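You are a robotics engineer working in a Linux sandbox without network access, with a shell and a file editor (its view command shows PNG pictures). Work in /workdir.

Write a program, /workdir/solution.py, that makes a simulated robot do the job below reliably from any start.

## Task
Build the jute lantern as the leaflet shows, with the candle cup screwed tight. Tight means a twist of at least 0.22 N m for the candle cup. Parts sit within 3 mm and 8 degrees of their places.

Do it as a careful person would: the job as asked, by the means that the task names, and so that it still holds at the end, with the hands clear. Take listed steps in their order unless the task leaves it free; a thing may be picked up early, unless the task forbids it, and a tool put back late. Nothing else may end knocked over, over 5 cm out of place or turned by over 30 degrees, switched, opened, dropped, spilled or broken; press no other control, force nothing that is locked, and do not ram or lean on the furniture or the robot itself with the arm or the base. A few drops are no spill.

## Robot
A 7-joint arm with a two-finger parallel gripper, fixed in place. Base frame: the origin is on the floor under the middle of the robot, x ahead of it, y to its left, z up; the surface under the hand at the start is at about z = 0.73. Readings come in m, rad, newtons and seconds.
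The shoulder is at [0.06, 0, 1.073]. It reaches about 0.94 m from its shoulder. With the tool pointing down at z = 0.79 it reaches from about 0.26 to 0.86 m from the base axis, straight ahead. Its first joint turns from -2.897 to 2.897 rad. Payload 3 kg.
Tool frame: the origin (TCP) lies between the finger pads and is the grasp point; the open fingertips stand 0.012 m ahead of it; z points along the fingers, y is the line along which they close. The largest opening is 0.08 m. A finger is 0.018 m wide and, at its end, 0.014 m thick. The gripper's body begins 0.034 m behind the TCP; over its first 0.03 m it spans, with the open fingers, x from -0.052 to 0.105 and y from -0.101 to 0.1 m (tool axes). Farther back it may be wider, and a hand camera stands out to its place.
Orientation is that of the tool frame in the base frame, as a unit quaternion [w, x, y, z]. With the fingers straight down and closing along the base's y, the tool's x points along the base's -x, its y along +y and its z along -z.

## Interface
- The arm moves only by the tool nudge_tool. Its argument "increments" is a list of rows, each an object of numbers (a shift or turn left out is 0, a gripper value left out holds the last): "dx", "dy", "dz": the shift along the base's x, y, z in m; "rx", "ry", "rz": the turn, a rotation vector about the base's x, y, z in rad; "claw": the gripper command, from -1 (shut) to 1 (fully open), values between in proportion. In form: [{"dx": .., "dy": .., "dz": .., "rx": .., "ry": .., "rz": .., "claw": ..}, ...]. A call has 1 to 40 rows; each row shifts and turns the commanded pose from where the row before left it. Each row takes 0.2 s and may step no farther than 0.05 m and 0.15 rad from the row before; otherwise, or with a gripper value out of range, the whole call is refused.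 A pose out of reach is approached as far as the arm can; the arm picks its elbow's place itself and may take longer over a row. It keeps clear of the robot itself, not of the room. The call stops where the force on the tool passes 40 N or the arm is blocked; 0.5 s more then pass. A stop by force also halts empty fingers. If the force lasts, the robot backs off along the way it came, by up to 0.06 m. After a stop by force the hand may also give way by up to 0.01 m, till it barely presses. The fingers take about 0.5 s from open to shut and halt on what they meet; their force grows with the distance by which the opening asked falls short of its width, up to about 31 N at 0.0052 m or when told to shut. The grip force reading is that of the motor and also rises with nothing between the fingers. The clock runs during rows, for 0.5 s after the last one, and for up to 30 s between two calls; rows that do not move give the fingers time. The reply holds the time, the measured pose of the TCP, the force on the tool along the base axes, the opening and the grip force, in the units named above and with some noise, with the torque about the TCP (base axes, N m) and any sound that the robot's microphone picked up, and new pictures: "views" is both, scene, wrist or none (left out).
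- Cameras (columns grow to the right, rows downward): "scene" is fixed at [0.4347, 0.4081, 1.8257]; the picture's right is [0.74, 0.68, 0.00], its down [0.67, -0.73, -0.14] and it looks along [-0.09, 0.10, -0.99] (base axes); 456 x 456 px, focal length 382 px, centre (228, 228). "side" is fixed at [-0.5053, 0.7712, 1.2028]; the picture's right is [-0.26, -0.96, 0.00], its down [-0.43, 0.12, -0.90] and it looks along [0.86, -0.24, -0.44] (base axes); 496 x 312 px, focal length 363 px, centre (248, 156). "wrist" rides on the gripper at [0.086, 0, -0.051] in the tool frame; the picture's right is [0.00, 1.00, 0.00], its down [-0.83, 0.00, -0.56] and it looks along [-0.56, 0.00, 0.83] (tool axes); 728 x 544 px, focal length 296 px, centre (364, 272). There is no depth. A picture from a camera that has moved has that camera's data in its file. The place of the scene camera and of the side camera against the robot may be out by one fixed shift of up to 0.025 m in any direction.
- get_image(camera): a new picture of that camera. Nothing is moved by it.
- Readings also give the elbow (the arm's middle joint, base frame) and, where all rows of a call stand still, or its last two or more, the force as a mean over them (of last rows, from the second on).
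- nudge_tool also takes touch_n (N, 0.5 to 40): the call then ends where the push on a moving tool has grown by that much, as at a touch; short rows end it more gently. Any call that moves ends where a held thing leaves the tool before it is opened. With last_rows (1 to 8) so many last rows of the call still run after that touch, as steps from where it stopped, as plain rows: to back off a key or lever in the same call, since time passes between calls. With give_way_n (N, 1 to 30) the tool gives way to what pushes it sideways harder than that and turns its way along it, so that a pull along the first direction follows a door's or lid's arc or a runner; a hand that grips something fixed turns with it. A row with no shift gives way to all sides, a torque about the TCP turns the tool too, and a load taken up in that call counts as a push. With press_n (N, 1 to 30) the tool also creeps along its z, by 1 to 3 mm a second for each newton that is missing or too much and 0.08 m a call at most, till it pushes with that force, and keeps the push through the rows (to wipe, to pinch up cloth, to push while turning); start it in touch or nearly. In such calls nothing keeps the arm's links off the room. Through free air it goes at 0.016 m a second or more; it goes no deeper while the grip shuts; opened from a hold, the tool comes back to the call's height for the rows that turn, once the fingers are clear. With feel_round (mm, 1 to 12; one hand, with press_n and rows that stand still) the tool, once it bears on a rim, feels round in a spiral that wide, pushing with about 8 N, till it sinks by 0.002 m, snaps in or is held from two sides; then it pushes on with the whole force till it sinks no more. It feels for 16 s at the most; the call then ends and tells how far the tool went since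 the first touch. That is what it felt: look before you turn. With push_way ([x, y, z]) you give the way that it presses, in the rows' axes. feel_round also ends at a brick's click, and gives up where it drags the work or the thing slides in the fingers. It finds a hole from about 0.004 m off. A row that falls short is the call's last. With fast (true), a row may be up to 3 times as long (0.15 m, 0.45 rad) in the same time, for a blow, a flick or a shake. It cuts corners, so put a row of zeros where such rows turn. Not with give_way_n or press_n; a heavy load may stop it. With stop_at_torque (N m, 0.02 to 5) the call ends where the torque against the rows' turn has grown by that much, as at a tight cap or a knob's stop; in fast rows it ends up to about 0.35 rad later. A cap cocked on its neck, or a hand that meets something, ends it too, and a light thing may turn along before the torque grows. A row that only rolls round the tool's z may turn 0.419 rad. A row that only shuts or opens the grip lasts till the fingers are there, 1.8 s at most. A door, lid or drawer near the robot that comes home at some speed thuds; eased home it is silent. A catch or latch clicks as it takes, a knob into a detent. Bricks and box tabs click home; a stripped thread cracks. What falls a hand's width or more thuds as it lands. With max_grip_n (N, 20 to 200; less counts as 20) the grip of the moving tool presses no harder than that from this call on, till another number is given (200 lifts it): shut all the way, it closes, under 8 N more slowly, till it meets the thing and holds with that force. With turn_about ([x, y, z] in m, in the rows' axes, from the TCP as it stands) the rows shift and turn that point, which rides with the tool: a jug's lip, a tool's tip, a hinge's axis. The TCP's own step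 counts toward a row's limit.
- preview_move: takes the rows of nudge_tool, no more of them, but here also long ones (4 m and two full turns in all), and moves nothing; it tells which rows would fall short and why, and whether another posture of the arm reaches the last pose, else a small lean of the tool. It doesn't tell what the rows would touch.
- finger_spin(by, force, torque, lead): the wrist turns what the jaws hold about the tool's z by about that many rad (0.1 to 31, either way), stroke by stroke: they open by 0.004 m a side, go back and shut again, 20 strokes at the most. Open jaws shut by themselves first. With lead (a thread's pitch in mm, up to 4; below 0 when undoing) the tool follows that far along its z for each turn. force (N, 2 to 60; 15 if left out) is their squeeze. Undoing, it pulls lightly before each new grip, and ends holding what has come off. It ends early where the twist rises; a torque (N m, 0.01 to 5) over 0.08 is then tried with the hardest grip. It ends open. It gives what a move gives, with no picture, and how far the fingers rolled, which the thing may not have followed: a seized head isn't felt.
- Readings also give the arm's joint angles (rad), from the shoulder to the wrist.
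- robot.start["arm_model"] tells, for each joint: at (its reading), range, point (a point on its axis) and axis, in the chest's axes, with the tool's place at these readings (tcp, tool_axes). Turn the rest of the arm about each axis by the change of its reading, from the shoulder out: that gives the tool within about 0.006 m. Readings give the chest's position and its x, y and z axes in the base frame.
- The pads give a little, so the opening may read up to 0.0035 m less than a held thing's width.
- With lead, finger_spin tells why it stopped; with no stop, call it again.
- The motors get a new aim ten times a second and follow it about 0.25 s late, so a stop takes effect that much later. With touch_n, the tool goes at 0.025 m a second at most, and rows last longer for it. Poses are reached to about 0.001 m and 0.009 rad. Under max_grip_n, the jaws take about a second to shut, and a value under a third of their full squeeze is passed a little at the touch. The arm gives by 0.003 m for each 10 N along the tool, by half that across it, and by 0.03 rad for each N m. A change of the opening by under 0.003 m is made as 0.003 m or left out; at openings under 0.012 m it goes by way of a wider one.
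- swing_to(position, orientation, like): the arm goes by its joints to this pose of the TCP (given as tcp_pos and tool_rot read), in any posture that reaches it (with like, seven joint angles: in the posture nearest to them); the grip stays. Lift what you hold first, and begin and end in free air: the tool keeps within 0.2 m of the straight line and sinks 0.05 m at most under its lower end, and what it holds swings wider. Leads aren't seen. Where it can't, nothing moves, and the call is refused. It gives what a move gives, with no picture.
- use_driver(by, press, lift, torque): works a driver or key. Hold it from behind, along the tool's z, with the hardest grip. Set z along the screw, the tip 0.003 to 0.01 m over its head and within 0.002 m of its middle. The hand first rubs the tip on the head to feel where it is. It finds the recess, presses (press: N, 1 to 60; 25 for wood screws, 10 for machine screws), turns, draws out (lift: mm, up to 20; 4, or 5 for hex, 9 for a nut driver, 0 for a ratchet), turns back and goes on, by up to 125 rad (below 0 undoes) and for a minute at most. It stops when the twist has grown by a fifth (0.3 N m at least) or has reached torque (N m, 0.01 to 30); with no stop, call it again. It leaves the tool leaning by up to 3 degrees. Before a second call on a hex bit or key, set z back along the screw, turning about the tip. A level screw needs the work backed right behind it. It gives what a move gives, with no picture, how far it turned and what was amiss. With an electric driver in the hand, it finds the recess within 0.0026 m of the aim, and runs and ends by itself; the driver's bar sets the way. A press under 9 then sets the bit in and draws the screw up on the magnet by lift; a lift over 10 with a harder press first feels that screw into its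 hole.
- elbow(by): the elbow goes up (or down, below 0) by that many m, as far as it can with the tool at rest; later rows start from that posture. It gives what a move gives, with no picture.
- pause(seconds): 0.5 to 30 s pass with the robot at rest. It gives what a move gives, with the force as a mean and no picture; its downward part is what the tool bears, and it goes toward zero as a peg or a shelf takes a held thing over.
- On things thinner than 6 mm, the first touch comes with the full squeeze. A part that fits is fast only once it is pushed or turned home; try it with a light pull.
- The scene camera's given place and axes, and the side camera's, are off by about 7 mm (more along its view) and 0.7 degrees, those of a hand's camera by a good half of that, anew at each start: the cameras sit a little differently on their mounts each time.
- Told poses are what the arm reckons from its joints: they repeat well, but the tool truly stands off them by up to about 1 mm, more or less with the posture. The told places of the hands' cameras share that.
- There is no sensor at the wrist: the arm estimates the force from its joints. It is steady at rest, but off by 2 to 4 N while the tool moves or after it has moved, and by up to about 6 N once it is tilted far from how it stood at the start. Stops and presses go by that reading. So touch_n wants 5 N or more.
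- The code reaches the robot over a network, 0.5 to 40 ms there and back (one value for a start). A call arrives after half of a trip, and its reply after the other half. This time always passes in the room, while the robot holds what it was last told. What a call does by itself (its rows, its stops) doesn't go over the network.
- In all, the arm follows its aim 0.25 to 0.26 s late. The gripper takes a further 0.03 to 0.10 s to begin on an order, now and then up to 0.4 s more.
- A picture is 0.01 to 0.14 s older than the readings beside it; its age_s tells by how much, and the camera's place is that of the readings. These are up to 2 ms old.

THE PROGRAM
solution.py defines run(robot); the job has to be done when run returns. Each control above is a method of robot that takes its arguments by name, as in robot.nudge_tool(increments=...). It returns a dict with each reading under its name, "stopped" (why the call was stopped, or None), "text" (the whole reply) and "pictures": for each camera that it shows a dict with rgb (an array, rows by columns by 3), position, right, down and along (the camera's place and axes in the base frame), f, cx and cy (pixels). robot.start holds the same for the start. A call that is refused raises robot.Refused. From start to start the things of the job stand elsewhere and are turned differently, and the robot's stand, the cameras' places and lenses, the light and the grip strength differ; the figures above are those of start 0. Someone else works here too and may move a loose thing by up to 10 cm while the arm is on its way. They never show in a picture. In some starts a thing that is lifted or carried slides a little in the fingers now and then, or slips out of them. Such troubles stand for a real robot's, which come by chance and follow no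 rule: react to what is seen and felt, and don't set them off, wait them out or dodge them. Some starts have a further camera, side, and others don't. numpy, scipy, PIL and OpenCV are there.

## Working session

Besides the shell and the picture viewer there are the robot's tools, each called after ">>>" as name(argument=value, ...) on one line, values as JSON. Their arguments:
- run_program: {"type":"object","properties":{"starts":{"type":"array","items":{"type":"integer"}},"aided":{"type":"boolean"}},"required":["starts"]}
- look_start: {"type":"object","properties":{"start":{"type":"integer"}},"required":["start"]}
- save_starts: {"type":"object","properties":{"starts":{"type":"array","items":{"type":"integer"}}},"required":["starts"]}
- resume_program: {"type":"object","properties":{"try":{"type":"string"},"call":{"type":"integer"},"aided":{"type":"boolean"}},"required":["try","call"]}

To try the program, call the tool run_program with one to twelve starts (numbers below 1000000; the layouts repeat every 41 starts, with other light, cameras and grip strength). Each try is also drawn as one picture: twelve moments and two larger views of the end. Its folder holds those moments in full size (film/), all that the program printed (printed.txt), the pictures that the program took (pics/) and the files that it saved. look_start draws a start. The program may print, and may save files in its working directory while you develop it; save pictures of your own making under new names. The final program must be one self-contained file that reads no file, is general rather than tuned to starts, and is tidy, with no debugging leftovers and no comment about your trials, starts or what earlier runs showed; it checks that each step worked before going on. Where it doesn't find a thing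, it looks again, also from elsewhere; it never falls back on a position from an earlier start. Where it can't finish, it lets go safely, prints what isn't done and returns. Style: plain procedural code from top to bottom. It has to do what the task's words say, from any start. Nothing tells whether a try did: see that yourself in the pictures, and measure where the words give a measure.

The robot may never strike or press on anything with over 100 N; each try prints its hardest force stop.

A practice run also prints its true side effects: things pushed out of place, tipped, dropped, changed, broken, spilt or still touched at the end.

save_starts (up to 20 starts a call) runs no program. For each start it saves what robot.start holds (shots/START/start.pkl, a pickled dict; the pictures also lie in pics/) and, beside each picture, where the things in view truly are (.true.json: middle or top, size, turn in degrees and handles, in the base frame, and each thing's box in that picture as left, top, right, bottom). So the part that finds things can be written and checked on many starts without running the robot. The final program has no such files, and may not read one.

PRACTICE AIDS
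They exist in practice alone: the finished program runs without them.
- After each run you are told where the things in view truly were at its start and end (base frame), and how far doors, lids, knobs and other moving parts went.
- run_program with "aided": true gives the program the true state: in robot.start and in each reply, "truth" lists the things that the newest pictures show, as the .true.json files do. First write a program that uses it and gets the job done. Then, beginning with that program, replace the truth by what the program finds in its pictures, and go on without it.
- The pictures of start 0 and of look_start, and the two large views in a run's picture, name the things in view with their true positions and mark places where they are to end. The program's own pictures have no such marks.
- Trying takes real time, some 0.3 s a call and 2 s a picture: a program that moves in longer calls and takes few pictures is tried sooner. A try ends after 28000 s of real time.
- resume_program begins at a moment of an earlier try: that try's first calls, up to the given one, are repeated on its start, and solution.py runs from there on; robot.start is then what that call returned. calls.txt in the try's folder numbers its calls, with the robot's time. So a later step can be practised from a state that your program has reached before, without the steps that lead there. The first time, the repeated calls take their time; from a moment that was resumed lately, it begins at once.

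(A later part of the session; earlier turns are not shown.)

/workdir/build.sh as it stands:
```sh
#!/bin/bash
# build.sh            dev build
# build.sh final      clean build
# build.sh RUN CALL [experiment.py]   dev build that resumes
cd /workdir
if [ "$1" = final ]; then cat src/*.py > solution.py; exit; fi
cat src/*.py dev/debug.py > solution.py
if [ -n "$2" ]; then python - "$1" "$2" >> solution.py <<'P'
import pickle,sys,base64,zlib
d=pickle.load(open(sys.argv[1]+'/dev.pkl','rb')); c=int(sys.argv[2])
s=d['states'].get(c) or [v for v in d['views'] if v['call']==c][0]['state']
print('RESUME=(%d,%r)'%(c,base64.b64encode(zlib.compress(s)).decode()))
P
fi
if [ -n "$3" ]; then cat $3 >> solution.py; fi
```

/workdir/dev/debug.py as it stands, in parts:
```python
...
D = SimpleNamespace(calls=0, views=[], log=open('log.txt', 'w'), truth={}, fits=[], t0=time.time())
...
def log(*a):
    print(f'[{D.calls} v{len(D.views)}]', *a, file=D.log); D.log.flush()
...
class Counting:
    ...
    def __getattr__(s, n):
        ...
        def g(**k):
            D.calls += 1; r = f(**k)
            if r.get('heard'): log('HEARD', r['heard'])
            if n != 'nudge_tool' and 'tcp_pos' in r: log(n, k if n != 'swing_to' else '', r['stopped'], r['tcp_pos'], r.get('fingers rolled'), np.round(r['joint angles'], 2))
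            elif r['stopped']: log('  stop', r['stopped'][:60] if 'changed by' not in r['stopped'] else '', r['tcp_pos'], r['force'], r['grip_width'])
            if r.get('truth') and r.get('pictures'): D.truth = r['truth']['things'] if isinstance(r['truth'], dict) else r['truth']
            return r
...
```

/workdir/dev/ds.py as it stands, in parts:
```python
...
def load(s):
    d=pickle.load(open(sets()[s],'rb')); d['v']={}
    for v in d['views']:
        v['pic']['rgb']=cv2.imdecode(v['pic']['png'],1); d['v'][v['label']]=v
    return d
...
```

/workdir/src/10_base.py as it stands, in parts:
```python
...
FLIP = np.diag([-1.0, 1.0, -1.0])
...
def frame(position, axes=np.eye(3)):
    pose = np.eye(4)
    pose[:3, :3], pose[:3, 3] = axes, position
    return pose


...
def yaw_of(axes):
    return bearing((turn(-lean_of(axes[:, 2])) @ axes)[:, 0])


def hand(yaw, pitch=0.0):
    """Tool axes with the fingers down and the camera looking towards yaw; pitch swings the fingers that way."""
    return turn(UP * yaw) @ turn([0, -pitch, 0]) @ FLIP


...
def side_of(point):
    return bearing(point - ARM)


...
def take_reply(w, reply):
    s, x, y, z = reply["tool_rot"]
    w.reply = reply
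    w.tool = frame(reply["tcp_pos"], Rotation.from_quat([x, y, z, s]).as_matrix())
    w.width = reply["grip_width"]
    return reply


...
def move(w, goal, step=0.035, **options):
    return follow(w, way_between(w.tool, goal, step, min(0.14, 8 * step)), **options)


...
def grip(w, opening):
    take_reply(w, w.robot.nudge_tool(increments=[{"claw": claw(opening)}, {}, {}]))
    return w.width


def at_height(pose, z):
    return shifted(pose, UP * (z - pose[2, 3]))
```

```bash
cd /workdir; cat runs/023_start1/log.txt | cut -c1-200 | head; python - <<'E'
import pickle,numpy as np
o=pickle.load(open('runs/023_start1/tq.pkl','rb')); n=len(o)//2
for a,b in zip(o[:n],o[n:]):
    print('%.2f free %.2f (%.2f) sd %.2f | closed %.2f (%.2f) sd %.2f | diff %.2f lag %.3f'%(a[1],np.nanmean(a[3][1:]),a[3][0],np.nanstd(a[3][1:]),np.nanmean(b[3][1:]),b[3][0],np.nanstd(b[3][1:]),np.nanmean(b[3])-np.nanmean(a[3]),b[2]-b[1]),b[4],b[5],b[6],b[7])
E
```

```text
[307 v0] start -0.10001664166846558 -0.06012095513671767 0.0642 [ 0.3425 -0.3151  0.9142]
1.10 free -0.00 (-0.01) sd 0.00 | closed -0.09 (-0.02) sd 0.01 | diff -0.07 lag -0.002 0.0433 0.9138 [1.0, 0.0, 1.2] [7.0, -46.0, -135.0]
1.03 free -0.06 (-0.05) sd 0.00 | closed 0.02 (0.09) sd 0.02 | diff 0.09 lag 0.001 0.0433 0.9137 [0.5, 1.2, 0.7] [3.0, -46.0, -135.0]
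0.97 free -0.06 (-0.06) sd 0.00 | closed 0.09 (0.18) sd 0.03 | diff 0.17 lag -0.001 0.0433 0.9138 [1.0, 2.2, -3.6] [0.0, -46.0, -135.0]
0.90 free -0.01 (0.00) sd 0.00 | closed 0.02 (0.24) sd 0.05 | diff 0.07 lag 0.002 0.0433 0.9139 [1.3, 0.3, -4.3] [-4.0, -47.0, -135.0]
0.84 free -0.05 (-0.05) sd 0.00 | closed 0.01 (0.19) sd 0.02 | diff 0.10 lag 0.001 0.0433 0.9143 [1.0, 2.1, -1.8] [-5.0, -47.0, -135.0]
0.77 free -0.04 (-0.05) sd 0.00 | closed -0.01 (0.02) sd 0.01 | diff 0.04 lag -0.002 0.0429 0.9146 [0.7, -0.1, -1.8] [-5.0, -47.0, -135.0]
0.71 free -0.02 (-0.01) sd 0.00 | closed -0.03 (-0.01) sd 0.02 | diff -0.01 lag 0.003 0.0422 0.9149 [1.3, -1.0, -1.6] [-5.0, -47.0, -135.0]
0.64 free -0.04 (-0.03) sd 0.00 | closed -0.02 (0.10) sd 0.06 | diff 0.04 lag 0.000 0.0422 0.9149 [-0.1, 1.2, -0.5] [-8.0, -47.0, -135.0]
0.58 free 0.00 (0.00) sd 0.00 | closed -0.15 (-0.14) sd 0.01 | diff -0.15 lag -0.004 0.0422 0.9149 [-0.7, 5.1, 4.8] [-12.0, -47.0, -135.0]
0.51 free -0.09 (-0.09) sd 0.00 | closed -0.04 (-0.01) sd 0.02 | diff 0.05 lag 0.003 0.0422 0.9149 [-1.9, 4.8, 6.8] [-16.0, -47.0, -135.0]
0.45 free -0.05 (-0.06) sd 0.01 | closed -0.01 (0.02) sd 0.02 | diff 0.04 lag -0.002 0.0422 0.9149 [-2.2, 5.8, 6.1] [-20.0, -47.0, -135.0]
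0.38 free -0.00 (-0.01) sd 0.00 | closed -0.02 (0.02) sd 0.01 | diff -0.01 lag 0.005 0.0422 0.9148 [-3.0, 4.4, 9.1] [-23.0, -47.0, -135.0]
0.32 free -0.08 (-0.08) sd 0.00 | closed -0.14 (-0.14) sd 0.01 | diff -0.06 lag -0.005 0.0422 0.9148 [-3.8, 3.6, 11.5] [-27.0, -47.0, -135.0]
0.25 free -0.09 (-0.09) sd 0.00 | closed -0.06 (-0.04) sd 0.03 | diff 0.03 lag -0.000 0.0422 0.9147 [-1.9, 6.2, 11.5] [-31.0, -47.0, -135.0]
0.19 free -0.10 (-0.10) sd 0.00 | closed -0.09 (-0.07) sd 0.01 | diff 0.01 lag 0.006 0.0422 0.9147 [-1.7, 7.4, 14.0] [-34.0, -47.0, -135.0]
0.12 free -0.02 (-0.02) sd 0.00 | closed -0.08 (-0.07) sd 0.00 | diff -0.05 lag 0.001 0.0422 0.9146 [-0.5, 10.1, 13.8] [-38.0, -47.0, -135.0]
0.06 free 0.00 (0.00) sd 0.00 | closed -0.01 (0.01) sd 0.03 | diff -0.01 lag -0.008 0.0422 0.9145 [0.0, 7.7, 14.7] [-42.0, -47.0, -135.0]
-0.01 free -0.12 (-0.12) sd 0.00 | closed -0.09 (-0.09) sd 0.00 | diff 0.04 lag 0.005 0.0422 0.9145 [-1.4, 7.8, 17.1] [-45.0, -47.0, -135.0]
-0.07 free 0.02 (0.02) sd 0.00 | closed -0.02 (0.01) sd 0.03 | diff -0.03 lag -0.002 0.0422 0.9143 [-1.6, 8.3, 16.8] [-49.0, -47.0, -135.0]
-0.14 free -0.02 (-0.02) sd 0.00 | closed -0.14 (-0.13) sd 0.01 | diff -0.12 lag -0.001 0.0422 0.9143 [-1.2, 8.1, 16.9] [-53.0, -47.0, -135.0]
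-0.20 free 0.00 (0.00) sd 0.00 | closed -0.05 (-0.11) sd 0.01 | diff -0.06 lag -0.000 0.0422 0.9142 [0.9, 7.3, 14.9] [-57.0, -47.0, -135.0]
-0.27 free -0.09 (-0.09) sd 0.00 | closed -0.11 (-0.08) sd 0.02 | diff -0.02 lag 0.000 0.0422 0.9142 [1.1, 8.4, 12.5] [-60.0, -47.0, -135.0]
-0.33 free -0.13 (-0.13) sd 0.00 | closed 0.04 (0.03) sd 0.01 | diff 0.16 lag 0.005 0.0422 0.9142 [4.7, 7.8, 13.8] [-64.0, -47.0, -135.0]
-0.40 free -0.05 (-0.07) sd 0.00 | closed 0.06 (0.02) sd 0.03 | diff 0.11 lag -0.004 0.0422 0.9141 [3.4, 5.5, 12.7] [-68.0, -47.0, -135.0]
-0.46 free 0.06 (0.06) sd 0.00 | closed 0.11 (0.11) sd 0.00 | diff 0.05 lag 0.006 0.0422 0.9141 [6.3, 4.2, 12.9] [-71.0, -47.0, -135.0]
-0.53 free -0.04 (-0.03) sd 0.00 | closed -0.09 (-0.15) sd 0.01 | diff -0.06 lag -0.005 0.0422 0.914 [3.8, 5.0, 12.5] [-75.0, -47.0, -135.0]
-0.59 free -0.04 (-0.04) sd 0.00 | closed -0.09 (-0.17) sd 0.00 | diff -0.07 lag -0.000 0.0422 0.914 [5.7, 5.2, 11.9] [-79.0, -47.0, -135.0]
-0.66 free -0.08 (-0.08) sd 0.00 | closed -0.10 (-0.10) sd 0.01 | diff -0.02 lag 0.001 0.0422 0.9139 [6.4, 5.4, 11.8] [-82.0, -47.0, -135.0]
-0.72 free -0.08 (-0.08) sd 0.00 | closed -0.06 (-0.06) sd 0.01 | diff 0.02 lag 0.001 0.0422 0.9138 [6.3, 4.1, 9.7] [-86.0, -47.0, -135.0]
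-0.79 free 0.02 (0.02) sd 0.00 | closed -0.06 (-0.08) sd 0.03 | diff -0.08 lag -0.001 0.0422 0.9138 [6.2, 2.9, 8.5] [-90.0, -47.0, -135.0]
-0.85 free 0.02 (0.02) sd 0.00 | closed -0.14 (-0.14) sd 0.00 | diff -0.16 lag 0.001 0.0422 0.9138 [8.9, 2.8, 8.3] [-94.0, -47.0, -135.0]
-0.92 free -0.09 (-0.09) sd 0.00 | closed -0.14 (-0.11) sd 0.01 | diff -0.05 lag 0.001 0.0422 0.9141 [8.0, 0.7, 5.5] [-97.0, -47.0, -136.0]
-0.98 free -0.07 (-0.07) sd 0.00 | closed -0.04 (-0.05) sd 0.02 | diff 0.03 lag -0.003 0.0422 0.914 [7.2, -0.3, 6.0] [-101.0, -48.0, -136.0]
-1.05 free -0.08 (-0.08) sd 0.00 | closed 0.07 (0.03) sd 0.01 | diff 0.15 lag 0.005 0.0422 0.9141 [6.3, -1.8, 5.2] [-105.0, -48.0, -136.0]
-1.11 free 0.06 (0.06) sd 0.00 | closed 0.04 (0.05) sd 0.01 | diff -0.02 lag 0.000 0.0422 0.914 [4.9, -3.6, 5.3] [-109.0, -48.0, -136.0]
-1.18 free 0.02 (0.02) sd 0.01 | closed 0.00 (-0.01) sd 0.01 | diff -0.02 lag -0.007 0.0422 0.9137 [0.5, -4.7, 5.3] [-113.0, -48.0, -137.0]
-1.24 free -0.01 (-0.01) sd 0.00 | closed -0.09 (-0.08) sd 0.01 | diff -0.07 lag 0.003 0.0422 0.9144 [0.3, -7.0, 5.6] [-116.0, -49.0, -137.0]
-1.31 free -0.07 (-0.08) sd 0.00 | closed -0.07 (-0.08) sd 0.01 | diff 0.00 lag -0.008 0.0422 0.9139 [-3.3, -4.6, 5.6] [-120.0, -49.0, -137.0]
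-1.37 free -0.01 (0.00) sd 0.00 | closed -0.05 (-0.04) sd 0.00 | diff -0.04 lag 0.005 0.0422 0.9139 [-2.0, -5.8, 4.9] [-123.0, -49.0, -137.0]
-1.44 free 0.06 (0.05) sd 0.00 | closed -0.03 (-0.01) sd 0.01 | diff -0.09 lag 0.000 0.0422 0.9144 [-1.4, -4.3, 5.6] [-127.0, -49.0, -137.0]
```

```bash
cd /workdir; paste <(sed -n '228,234p;272,308p' runs/022_start1/calls.txt) <(sed -n '228,234p;272,308p' runs/023_start1/calls.txt); ls runs/023_start1 runs/023_start1/film; cat runs/023_start1/printed.txt | head
```

```text
228 354.0 s nudge_tool	228 354.0 s nudge_tool
229 355.3 s nudge_tool	229 355.3 s nudge_tool
230 356.7 s nudge_tool	230 356.7 s nudge_tool
231 357.4 s nudge_tool	231 357.4 s nudge_tool
232 358.1 s nudge_tool	232 358.1 s nudge_tool
233 360.4 s nudge_tool	233 360.4 s nudge_tool
234 361.5 s nudge_tool	234 361.5 s nudge_tool
272 431.3 s nudge_tool	272 431.5 s nudge_tool
273 432.0 s nudge_tool	273 432.2 s nudge_tool
274 432.8 s nudge_tool	274 432.9 s nudge_tool
275 434.5 s nudge_tool	275 434.7 s nudge_tool
276 435.4 s nudge_tool	276 435.6 s nudge_tool
277 436.3 s nudge_tool	277 436.5 s nudge_tool
278 442.1 s nudge_tool	278 440.8 s nudge_tool
279 443.2 s nudge_tool	279 441.9 s nudge_tool
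280 444.3 s nudge_tool	280 443.0 s nudge_tool
281 445.4 s nudge_tool	281 444.3 s nudge_tool
282 446.1 s nudge_tool	282 445.0 s nudge_tool
283 449.7 s nudge_tool	283 448.6 s nudge_tool
284 451.2 s nudge_tool	284 450.1 s nudge_tool
285 451.9 s nudge_tool	285 450.8 s nudge_tool
286 453.2 s nudge_tool	286 452.0 s nudge_tool
287 453.9 s nudge_tool	287 452.7 s nudge_tool
288 454.8 s nudge_tool	288 453.7 s nudge_tool
289 456.8 s nudge_tool	289 455.6 s nudge_tool
290 457.9 s nudge_tool	290 456.7 s nudge_tool
291 459.2 s nudge_tool	291 458.1 s nudge_tool
292 459.9 s nudge_tool	292 458.8 s nudge_tool
293 461.6 s nudge_tool	293 460.5 s nudge_tool
294 463.6 s nudge_tool	294 462.4 s nudge_tool
295 467.3 s nudge_tool	295 466.1 s nudge_tool
296 468.0 s nudge_tool	296 466.9 s nudge_tool
297 468.7 s nudge_tool	297 467.6 s nudge_tool
298 470.2 s nudge_tool	298 469.1 s nudge_tool
299 471.0 s nudge_tool	299 469.8 s nudge_tool
300 471.8 s nudge_tool	300 470.6 s nudge_tool
301 473.7 s nudge_tool	301 472.6 s nudge_tool
302 476.7 s nudge_tool	302 475.6 s nudge_tool
303 478.2 s nudge_tool	303 477.1 s nudge_tool
304 506.7 s finger_spin	304 505.5 s finger_spin
305 535.9 s finger_spin	305 534.2 s finger_spin
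306 565.9 s finger_spin	306 563.9 s finger_spin
307 595.5 s finger_spin	307 594.2 s finger_spin
308 609.8 s finger_spin	308 596.9 s nudge_tool
runs/023_start1:
calls.txt
dev.pkl
film
film.png
log.txt
pics
printed.txt
solution.py
tq.pkl

runs/023_start1/film:
00_357s.png
01_412s.png
02_435s.png
03_505s.png
04_564s.png
05_594s.png
06_660s.png
07_695s.png
08_771s.png
09_855s.png
10_901s.png
11_951s.png
```

View /workdir/runs/023_start1/film.png

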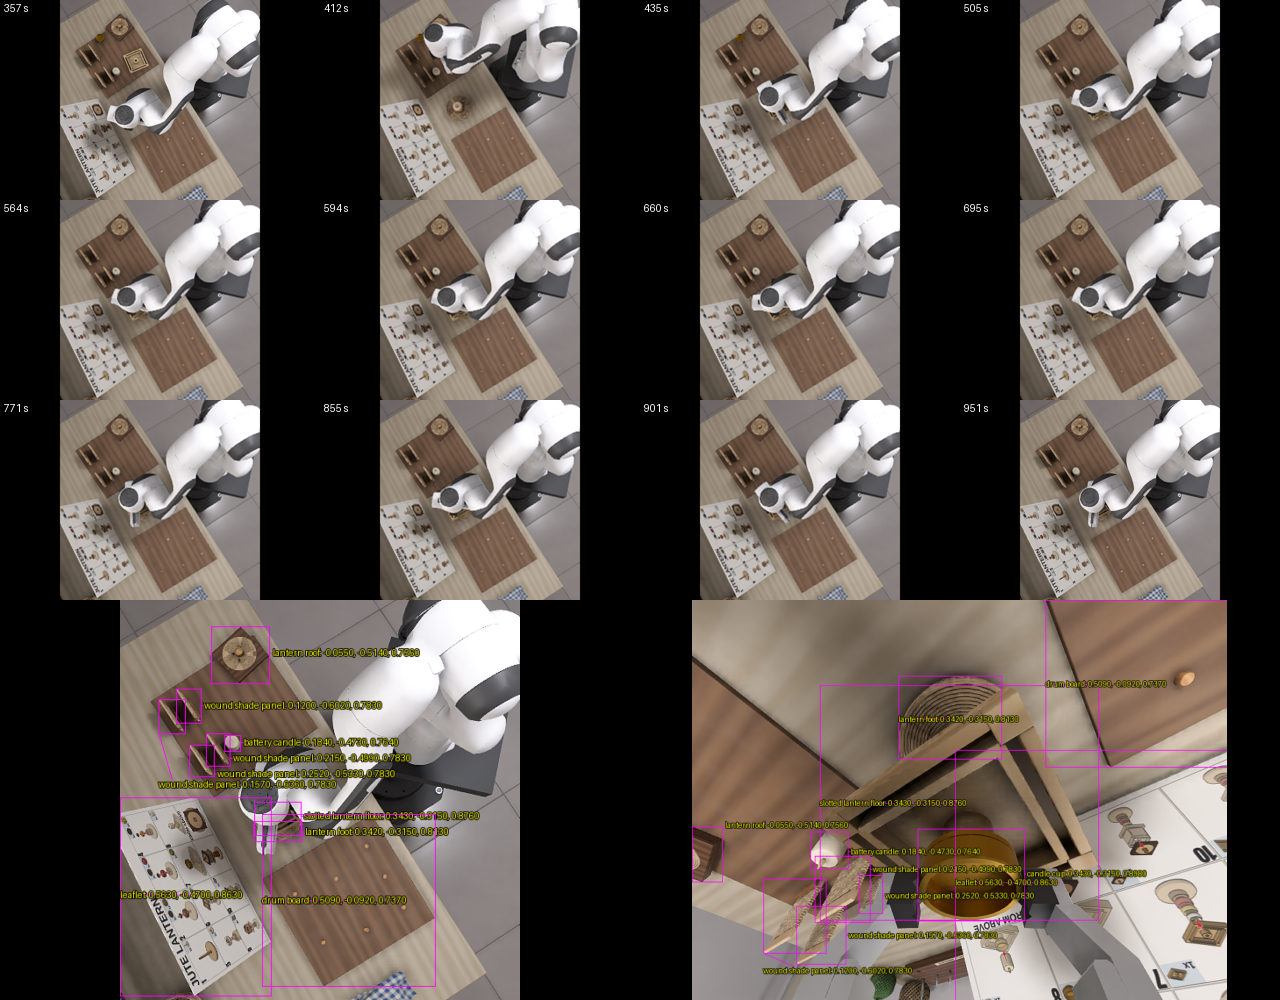

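```bash
cd /workdir; cat > /tmp/x.py <<'E'
def experiment(w):
    w.held=None; R=w.robot
    def yaw(): return yaw_of(w.tool[:3,:3]@FLIP)
    def tr():
        R.get_image(camera='wrist'); t={t['name']:t for t in D.truth}
        return [t.get(n,{}).get('yaw') for n in('candle cup','slotted lantern floor','lantern foot')],t.get('candle cup',{}).get('centre')
    log('start',w.tool[:3,3],tr())
    move(w,at_height(w.tool,0.9052),step=.003)
    for k in range(4):
        r=take_reply(w,R.finger_spin(by=3.1,force=20,torque=0.3,lead=1.0)); log(tr())
        if r['stopped']: break
    log(r['text'].replace('\n',' | ')[-300:])
    move(w,frame(w.tool[:3,3],hand(side_of(w.tool[:3,3])+1.7)),step=.02)
    grip(w,0); log('grip',w.width,w.reply['finger_force'],w.reply['force'],tr())
    for way,n in ((-1,16),(1,16)):
        for k in range(n):
            T=[take_reply(w,R.nudge_tool(increments=[{'rz':way*.035}]))['ft_torque'][2] for _ in range(3)]
            log(way,round(np.degrees(yaw())),T,round(np.mean(T),2),w.width,w.tool[2,3].round(4),w.reply['force'],tr()[0])
E
./build.sh runs/022_start1 307 /tmp/x.py
```

```text
(no output)
```

>>> resume_program(try="runs/022_start1", call=307, aided=true)

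```text
start 1: the program ran to its end; ended at 682 s after 135 calls; force stops 0; side effects: jl cup is still touched; picture: runs/024_start1/film.png
truly, at the start (base frame, m): wound drum middle [0.477, -0.231, 0.749], turned -126.0 degrees; walnut disc middle [0.475, 0.016, 0.743], turned 58.0 degrees; wound drum middle [0.569, 0.065, 0.749], turned -155.0 degrees; walnut disc middle [0.481, -0.115, 0.743], turned 91.0 degrees; wound drum middle [0.668, -0.109, 0.748], turned 89.0 degrees; walnut disc middle [0.425, -0.07, 0.743], turned 60.0 degrees; wound drum middle [0.504, -0.047, 0.747], turned -61.0 degrees; slotted lantern floor middle [0.105, -0.387, 0.748], turned -54.0 degrees; battery candle middle [0.184, -0.473, 0.764], turned 21.0 degrees; wound shade panel middle [0.215, -0.499, 0.783], turned -133.0 degrees; wound shade panel middle [0.252, -0.533, 0.783], turned -133.0 degrees; wound shade panel middle [0.12, -0.602, 0.783], turned -133.0 degrees; wound shade panel middle [0.157, -0.636, 0.783], turned -133.0 degrees; lantern roof middle [-0.055, -0.514, 0.756], turned 147.0 degrees; candle cup middle [0.028, -0.599, 0.75], turned -34.0 degrees; drum board middle [0.509, -0.092, 0.737], turned -136.0 degrees
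truly, at the end (base frame, m): wound drum middle [0.341, -0.314, 0.765], turned -158.0 degrees; wound drum middle [0.341, -0.314, 0.797], turned 125.0 degrees; wound drum middle [0.341, -0.314, 0.828], turned 57.0 degrees; walnut disc middle [0.341, -0.314, 0.843], turned 28.0 degrees; slotted lantern floor middle [0.342, -0.314, 0.876], turned -56.0 degrees; battery candle middle [0.184, -0.473, 0.764], turned 21.0 degrees; wound shade panel middle [0.215, -0.499, 0.783], turned -133.0 degrees; wound shade panel middle [0.252, -0.533, 0.783], turned -133.0 degrees; wound shade panel middle [0.12, -0.602, 0.783], turned -133.0 degrees; wound shade panel middle [0.157, -0.636, 0.783], turned -133.0 degrees; lantern roof middle [-0.055, -0.514, 0.756], turned 147.0 degrees; candle cup middle [0.341, -0.314, 0.898], turned -26.0 degrees; lantern foot middle [0.341, -0.314, 0.813], turned -144.0 degrees; leaflet middle [0.563, -0.47, 0.863], turned -139.0 degrees; drum board middle [0.509, -0.092, 0.737], turned -136.0 degrees; shade board middle [0.105, -0.492, 0.739], turned -133.0 degrees
```

```bash
cd /workdir; cat runs/024_start1/log.txt | cut -c1-260
```

```text
[308 v0] start [ 0.3425 -0.3151  0.9142] ([9.0, -46.0, -135.0], [0.343, -0.315, 0.898])
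[310 v0] finger_spin {'by': 3.1, 'force': 20, 'torque': 0.3, 'lead': 1.0} the twist at the wrist rose to the torque asked for [0.3425, -0.3149, 0.904] 0.663 [-0.41 -0.06 -0.44  2.63 -0.02  0.59 -1.05]
[311 v0] ([-32.0, -48.0, -137.0], [0.343, -0.315, 0.898])
[311 v0] ngles: [-0.414, -0.061, -0.435, 2.63, -0.021, 0.593, -1.047] | elbow: [0.097, -0.054, 1.3931] | chest position: [-0.0001, -0.0, 1.073] | chest axes: [[1.0, 0.0, 0.0], [0.0, 1.0, 0.0], [0.0, 0.0, 1.0]] | fingers rolled: 0.663 | strokes: 2 | stopped: th
[314 v0] grip 0.0433 26.2 [-0.3, 1.1, 0.4] ([-32.0, -48.0, -137.0], [0.343, -0.315, 0.898])
[318 v0] -1 44 [0.15, 0.01, 0.14] 0.1 0.0433 0.9043 [1.3, 1.3, 1.2] [-37.0, -48.0, -137.0]
[322 v0] -1 38 [0.05, 0.02, 0.16] 0.08 0.0433 0.9043 [0.5, 1.4, 1.7] [-43.0, -48.0, -137.0]
[326 v0] -1 32 [0.11, 0.13, 0.05] 0.1 0.0433 0.9043 [0.2, 1.3, 1.1] [-49.0, -49.0, -137.0]
[330 v0] -1 26 [-0.03, 0.08, 0.15] 0.07 0.0433 0.9043 [1.4, -0.6, 0.7] [-55.0, -49.0, -137.0]
[334 v0] -1 20 [0.14, 0.07, 0.05] 0.09 0.0433 0.9043 [0.1, 1.2, 0.3] [-61.0, -49.0, -137.0]
[338 v0] -1 14 [0.2, 0.03, 0.18] 0.14 0.0429 0.9042 [2.7, -0.8, 0.9] [-64.0, -49.0, -137.0]
[342 v0] -1 8 [0.26, 0.16, 0.15] 0.19 0.0426 0.9042 [1.9, 0.9, 0.0] [-67.0, -49.0, -138.0]
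[346 v0] -1 2 [0.44, 0.53, 0.28] 0.42 0.0426 0.9042 [0.3, -0.8, 0.0] [-73.0, -50.0, -138.0]
[350 v0] -1 -4 [0.38, 0.41, 0.09] 0.29 0.0426 0.9042 [0.1, -0.4, 0.8] [-79.0, -51.0, -139.0]
[354 v0] -1 -10 [0.21, 0.43, 0.11] 0.25 0.0426 0.9042 [2.1, 0.6, 1.7] [-85.0, -52.0, -140.0]
[358 v0] -1 -16 [0.28, 0.22, 0.28] 0.26 0.0426 0.9043 [-2.1, -0.3, 1.2] [-91.0, -53.0, -142.0]
[362 v0] -1 -22 [-0.01, 0.14, 0.09] 0.07 0.0426 0.9043 [-1.2, -2.6, 0.8] [-96.0, -54.0, -142.0]
[366 v0] -1 -28 [0.07, 0.26, 0.08] 0.14 0.0426 0.9043 [1.6, 0.4, 0.4] [-103.0, -56.0, -144.0]
[370 v0] -1 -35 [-0.1, -0.13, 0.15] -0.03 0.0426 0.9043 [2.7, 0.4, 1.2] [-109.0, -57.0, -145.0]
[374 v0] -1 -40 [0.15, 0.06, 0.17] 0.13 0.0426 0.9042 [1.6, -0.3, 1.4] [-115.0, -58.0, -146.0]
[378 v0] -1 -47 [0.16, 0.06, 0.06] 0.09 0.0426 0.9042 [-2.9, 3.7, 3.2] [-121.0, -59.0, -148.0]
[382 v0] 1 -41 [-0.18, -0.09, -0.05] -0.11 0.0426 0.9043 [-0.8, -0.2, 0.7] [-117.0, -59.0, -147.0]
[386 v0] 1 -35 [-0.02, -0.17, -0.35] -0.18 0.0426 0.9043 [-0.4, 1.7, 2.1] [-111.0, -58.0, -146.0]
[390 v0] 1 -30 [-0.38, -0.29, -0.42] -0.36 0.0426 0.9044 [1.4, 2.1, 0.9] [-105.0, -57.0, -145.0]
[394 v0] 1 -23 [-0.33, -0.26, -0.25] -0.28 0.0426 0.9043 [0.0, 0.9, -0.1] [-99.0, -56.0, -144.0]
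[398 v0] 1 -17 [-0.08, -0.1, -0.15] -0.11 0.0426 0.9043 [-0.3, 4.9, 2.3] [-93.0, -56.0, -144.0]
[402 v0] 1 -11 [-0.2, -0.16, -0.12] -0.16 0.0426 0.9043 [-1.4, 4.6, 1.2] [-87.0, -56.0, -144.0]
[406 v0] 1 -5 [0.04, -0.17, -0.06] -0.06 0.0426 0.9043 [-0.4, 3.4, 3.3] [-80.0, -56.0, -144.0]
[410 v0] 1 1 [-0.15, -0.12, -0.08] -0.12 0.0426 0.9043 [-1.0, 3.9, 2.3] [-75.0, -56.0, -144.0]
[414 v0] 1 7 [0.01, -0.07, -0.02] -0.03 0.0426 0.9043 [0.6, 3.8, 1.5] [-68.0, -56.0, -144.0]
[418 v0] 1 13 [0.06, -0.04, -0.02] -0.0 0.0426 0.9043 [1.6, 4.7, 0.4] [-62.0, -56.0, -144.0]
[422 v0] 1 19 [-0.07, -0.05, -0.06] -0.06 0.0426 0.9044 [-1.7, 4.1, 2.0] [-56.0, -56.0, -144.0]
[426 v0] 1 25 [0.02, 0.02, 0.01] 0.02 0.0426 0.9044 [-1.1, 3.1, 2.7] [-50.0, -56.0, -144.0]
[430 v0] 1 31 [-0.08, -0.14, -0.15] -0.12 0.0426 0.9045 [-1.4, 4.0, 1.6] [-44.0, -56.0, -144.0]
[434 v0] 1 37 [-0.09, -0.06, -0.06] -0.07 0.0426 0.9045 [-2.0, 4.0, 0.9] [-38.0, -56.0, -144.0]
[438 v0] 1 43 [-0.09, -0.02, -0.03] -0.05 0.0426 0.9045 [0.7, 4.7, 0.9] [-32.0, -56.0, -144.0]
[442 v0] 1 49 [-0.09, 0.01, -0.06] -0.05 0.0426 0.9045 [-0.7, 5.3, 2.5] [-26.0, -56.0, -144.0]
```

```bash
cd /workdir; cat > /tmp/x.py <<'E'
def experiment(w):
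    w.held=None; R=w.robot
    def yaw(): return round(np.degrees(yaw_of(w.tool[:3,:3]@FLIP)))
    def tr():
        R.get_image(camera='wrist'); t={t['name']:t for t in D.truth}
        y=[t.get(n,{}).get('yaw') for n in('candle cup','slotted lantern floor','lantern foot')]
        return y,(y[0]-y[2])%360 if None not in y else None
    log('start',tr(),[t for t in D.truth if 'cup' in t['name']])
    move(w,at_height(w.tool,0.9052),step=.003)
    side=side_of(w.tool[:3,3])
    for speed in (0.02,0.1):
        move(w,frame(w.tool[:3,3],hand(side+2.0)),step=.02,opening=.06); grip(w,0)
        take_reply(w,R.nudge_tool(increments=[{'rz':.08}]*(4 if speed<.05 else 1)))
        log('speed',speed,yaw(),w.width,tr())
        for T in (.1,.15,.2,.25,.3,.35,.4,.5):
            take_reply(w,R.nudge_tool(increments=[{'rz':.01}])); t0=w.reply['ft_torque'][2]
            r=take_reply(w,R.nudge_tool(increments=[{'rz':-speed}]*int(round(.6/speed)),stop_at_torque=T))
            y,rel=tr(); log(' T',T,'from',t0,'stopped' if r['stopped'] else '-',yaw(),r['ft_torque'][2],w.width,y,rel)
            if not r['stopped'] and T>.25: break
        take_reply(w,R.nudge_tool(increments=[{'rz':.1}]*int(np.radians(150-rel)/.1+2))); log('back',tr())
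        grip(w,.06)
    move(w,frame(w.tool[:3,3],hand(side+.8)),step=.02,opening=.06)
    for T in (.1,.2,.3,.35,.4,.45,.5,.6):
        r=take_reply(w,R.finger_spin(by=1.2,force=20,torque=T,lead=1.0)); log('  spin',T,tr())
        move(w,frame(w.tool[:3,3],hand(side+.8)),step=.02,opening=.06)
E
sed -i "s/elif r\['stopped'\]: log('  stop'/elif r['stopped'] and 'stop_at_torque' not in k: log('  stop'/" dev/debug.py
./build.sh runs/022_start1 307 /tmp/x.py
```

```text
(no output)
```

>>> resume_program(try="runs/022_start1", call=307, aided=true)

```text
start 1: the program ran to its end; ended at 765 s after 86 calls; force stops 0; side effects: none; picture: runs/025_start1/film.png
truly, at the start (base frame, m): wound drum middle [0.477, -0.231, 0.749], turned -126.0 degrees; walnut disc middle [0.475, 0.016, 0.743], turned 58.0 degrees; wound drum middle [0.569, 0.065, 0.749], turned -155.0 degrees; walnut disc middle [0.481, -0.115, 0.743], turned 91.0 degrees; wound drum middle [0.668, -0.109, 0.748], turned 89.0 degrees; walnut disc middle [0.425, -0.07, 0.743], turned 60.0 degrees; wound drum middle [0.504, -0.047, 0.747], turned -61.0 degrees; slotted lantern floor middle [0.105, -0.387, 0.748], turned -54.0 degrees; battery candle middle [0.184, -0.473, 0.764], turned 21.0 degrees; wound shade panel middle [0.215, -0.499, 0.783], turned -133.0 degrees; wound shade panel middle [0.252, -0.533, 0.783], turned -133.0 degrees; wound shade panel middle [0.12, -0.602, 0.783], turned -133.0 degrees; wound shade panel middle [0.157, -0.636, 0.783], turned -133.0 degrees; lantern roof middle [-0.055, -0.514, 0.756], turned 147.0 degrees; candle cup middle [0.028, -0.599, 0.75], turned -34.0 degrees; drum board middle [0.509, -0.092, 0.737], turned -136.0 degrees
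truly, at the end (base frame, m): wound drum middle [0.34, -0.305, 0.765], turned 97.0 degrees; wound drum middle [0.341, -0.305, 0.797], turned 20.0 degrees; wound drum middle [0.34, -0.305, 0.828], turned -49.0 degrees; walnut disc middle [0.341, -0.305, 0.843], turned -78.0 degrees; slotted lantern floor middle [0.34, -0.305, 0.876], turned -161.0 degrees; battery candle middle [0.184, -0.473, 0.764], turned 21.0 degrees; wound shade panel middle [0.215, -0.499, 0.783], turned -133.0 degrees; wound shade panel middle [0.252, -0.533, 0.783], turned -133.0 degrees; wound shade panel middle [0.12, -0.602, 0.783], turned -133.0 degrees; wound shade panel middle [0.157, -0.636, 0.783], turned -133.0 degrees; lantern roof middle [-0.055, -0.514, 0.756], turned 147.0 degrees; candle cup middle [0.34, -0.305, 0.898], turned 132.0 degrees; lantern foot middle [0.34, -0.305, 0.813], turned 110.0 degrees; leaflet middle [0.563, -0.47, 0.863], turned -139.0 degrees; drum board middle [0.509, -0.092, 0.737], turned -136.0 degrees; shade board middle [0.105, -0.492, 0.739], turned -133.0 degrees
```

```bash
cd /workdir; cat runs/025_start1/log.txt | cut -c1-330
```

```text
[308 v0] start ([9.0, -46.0, -135.0], 144.0) [{'name': 'candle cup', 'centre': [0.343, -0.315, 0.898], 'size': [0.044, 0.044, 0.024], 'yaw': 9.0, 'tilt': 0, 'foot_top_z': [0.886, 0.91]}]
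[313 v0] speed 0.02 85 0.0437 ([27.0, -46.0, -135.0], 162.0)
[316 v0]  T 0.1 from -0.02 stopped 83 -0.06 0.0437 [26.0, -46.0, -135.0] 161.0
[319 v0]  T 0.15 from 0.02 - 50 -0.12 0.0437 [-8.0, -46.0, -135.0] 127.0
[322 v0]  T 0.2 from -0.03 stopped 20 -0.11 0.0437 [-37.0, -47.0, -135.0] 98.0
[325 v0]  T 0.25 from -0.08 stopped 18 -0.15 0.0437 [-40.0, -47.0, -135.0] 95.0
[328 v0]  T 0.3 from -0.07 stopped 16 -0.22 0.0437 [-42.0, -47.0, -135.0] 93.0
[331 v0]  T 0.35 from -0.25 stopped 15 -0.13 0.0437 [-42.0, -47.0, -135.0] 93.0
[334 v0]  T 0.4 from 0.02 stopped 9 0.06 0.0437 [-48.0, -47.0, -135.0] 87.0
[337 v0]  T 0.5 from -0.24 stopped 8 -0.12 0.0437 [-48.0, -47.0, -135.0] 87.0
[339 v0] back ([21.0, -46.0, -135.0], 156.0)
[344 v0] speed 0.1 71 0.0422 ([26.0, -46.0, -135.0], 161.0)
[347 v0]  T 0.1 from 0.02 stopped 61 -0.06 0.0422 [16.0, -46.0, -135.0] 151.0
[350 v0]  T 0.15 from -0.08 stopped 49 -0.11 0.0422 [4.0, -46.0, -135.0] 139.0
[353 v0]  T 0.2 from -0.06 stopped 33 -0.19 0.0422 [-12.0, -46.0, -135.0] 123.0
[356 v0]  T 0.25 from -0.14 stopped 24 -0.01 0.0422 [-21.0, -46.0, -135.0] 114.0
[359 v0]  T 0.3 from -0.1 stopped -2 -0.03 0.0422 [-47.0, -47.0, -135.0] 88.0
[362 v0]  T 0.35 from -0.01 stopped -27 0.22 0.0426 [-72.0, -50.0, -138.0] 66.0
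[365 v0]  T 0.4 from -0.04 - -61 0.26 0.0426 [-105.0, -54.0, -142.0] 37.0
[367 v0] back ([15.0, -53.0, -142.0], 157.0)
[370 v0] finger_spin {'by': 1.2, 'force': 20, 'torque': 0.1, 'lead': 1.0} the twist at the wrist rose to the torque asked for [0.342, -0.3142, 0.9045] 0.367 [-0.44 -0.07 -0.41  2.65 -0.05  0.56 -0.39]
[371 v0]   spin 0.1 ([-8.0, -53.0, -142.0], 134.0)
[373 v0] finger_spin {'by': 1.2, 'force': 20, 'torque': 0.2, 'lead': 1.0} the twist at the wrist rose to the torque asked for [0.3422, -0.3142, 0.9045] 0.035 [-0.42 -0.07 -0.42  2.65 -0.06  0.56 -0.69]
[374 v0]   spin 0.2 ([-14.0, -53.0, -142.0], 128.0)
[376 v0] finger_spin {'by': 1.2, 'force': 20, 'torque': 0.3, 'lead': 1.0} the twist at the wrist rose to the torque asked for [0.3421, -0.3139, 0.9044] 0.297 [-0.44 -0.07 -0.4   2.65 -0.05  0.56 -0.3 ]
[377 v0]   spin 0.3 ([-41.0, -56.0, -144.0], 103.0)
[379 v0] finger_spin {'by': 1.2, 'force': 20, 'torque': 0.35, 'lead': 1.0} the twist at the wrist rose to the torque asked for [0.3419, -0.3137, 0.9043] 0.017 [-0.42 -0.07 -0.43  2.65 -0.06  0.56 -0.74]
[380 v0]   spin 0.35 ([-45.0, -56.0, -144.0], 99.0)
[382 v0] finger_spin {'by': 1.2, 'force': 20, 'torque': 0.4, 'lead': 1.0} None [0.3415, -0.3132, 0.9048] 1.204 [-0.48 -0.08 -0.36  2.66 -0.05  0.56  0.44]
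[383 v0]   spin 0.4 ([-111.0, -65.0, -153.0], 42.0)
[385 v0] finger_spin {'by': 1.2, 'force': 20, 'torque': 0.45, 'lead': 1.0} the twist at the wrist rose to the torque asked for [0.3417, -0.312, 0.9042] 0.297 [-0.43 -0.08 -0.41  2.66 -0.06  0.56 -0.46]
[386 v0]   spin 0.45 ([-125.0, -74.0, -162.0], 37.0)
[388 v0] finger_spin {'by': 1.2, 'force': 20, 'torque': 0.5, 'lead': 1.0} None [0.3404, -0.3102, 0.9057] 1.204 [-0.48 -0.09 -0.36  2.66 -0.06  0.56  0.44]
[389 v0]   spin 0.5 ([-171.0, -112.0, 160.0], 29.0)
[391 v0] finger_spin {'by': 1.2, 'force': 20, 'torque': 0.6, 'lead': 1.0} None [0.3406, -0.3063, 0.9064] 1.204 [-0.49 -0.1  -0.35  2.67 -0.06  0.56  0.46]
[392 v0]   spin 0.6 ([132.0, -161.0, 110.0], 22.0)
```

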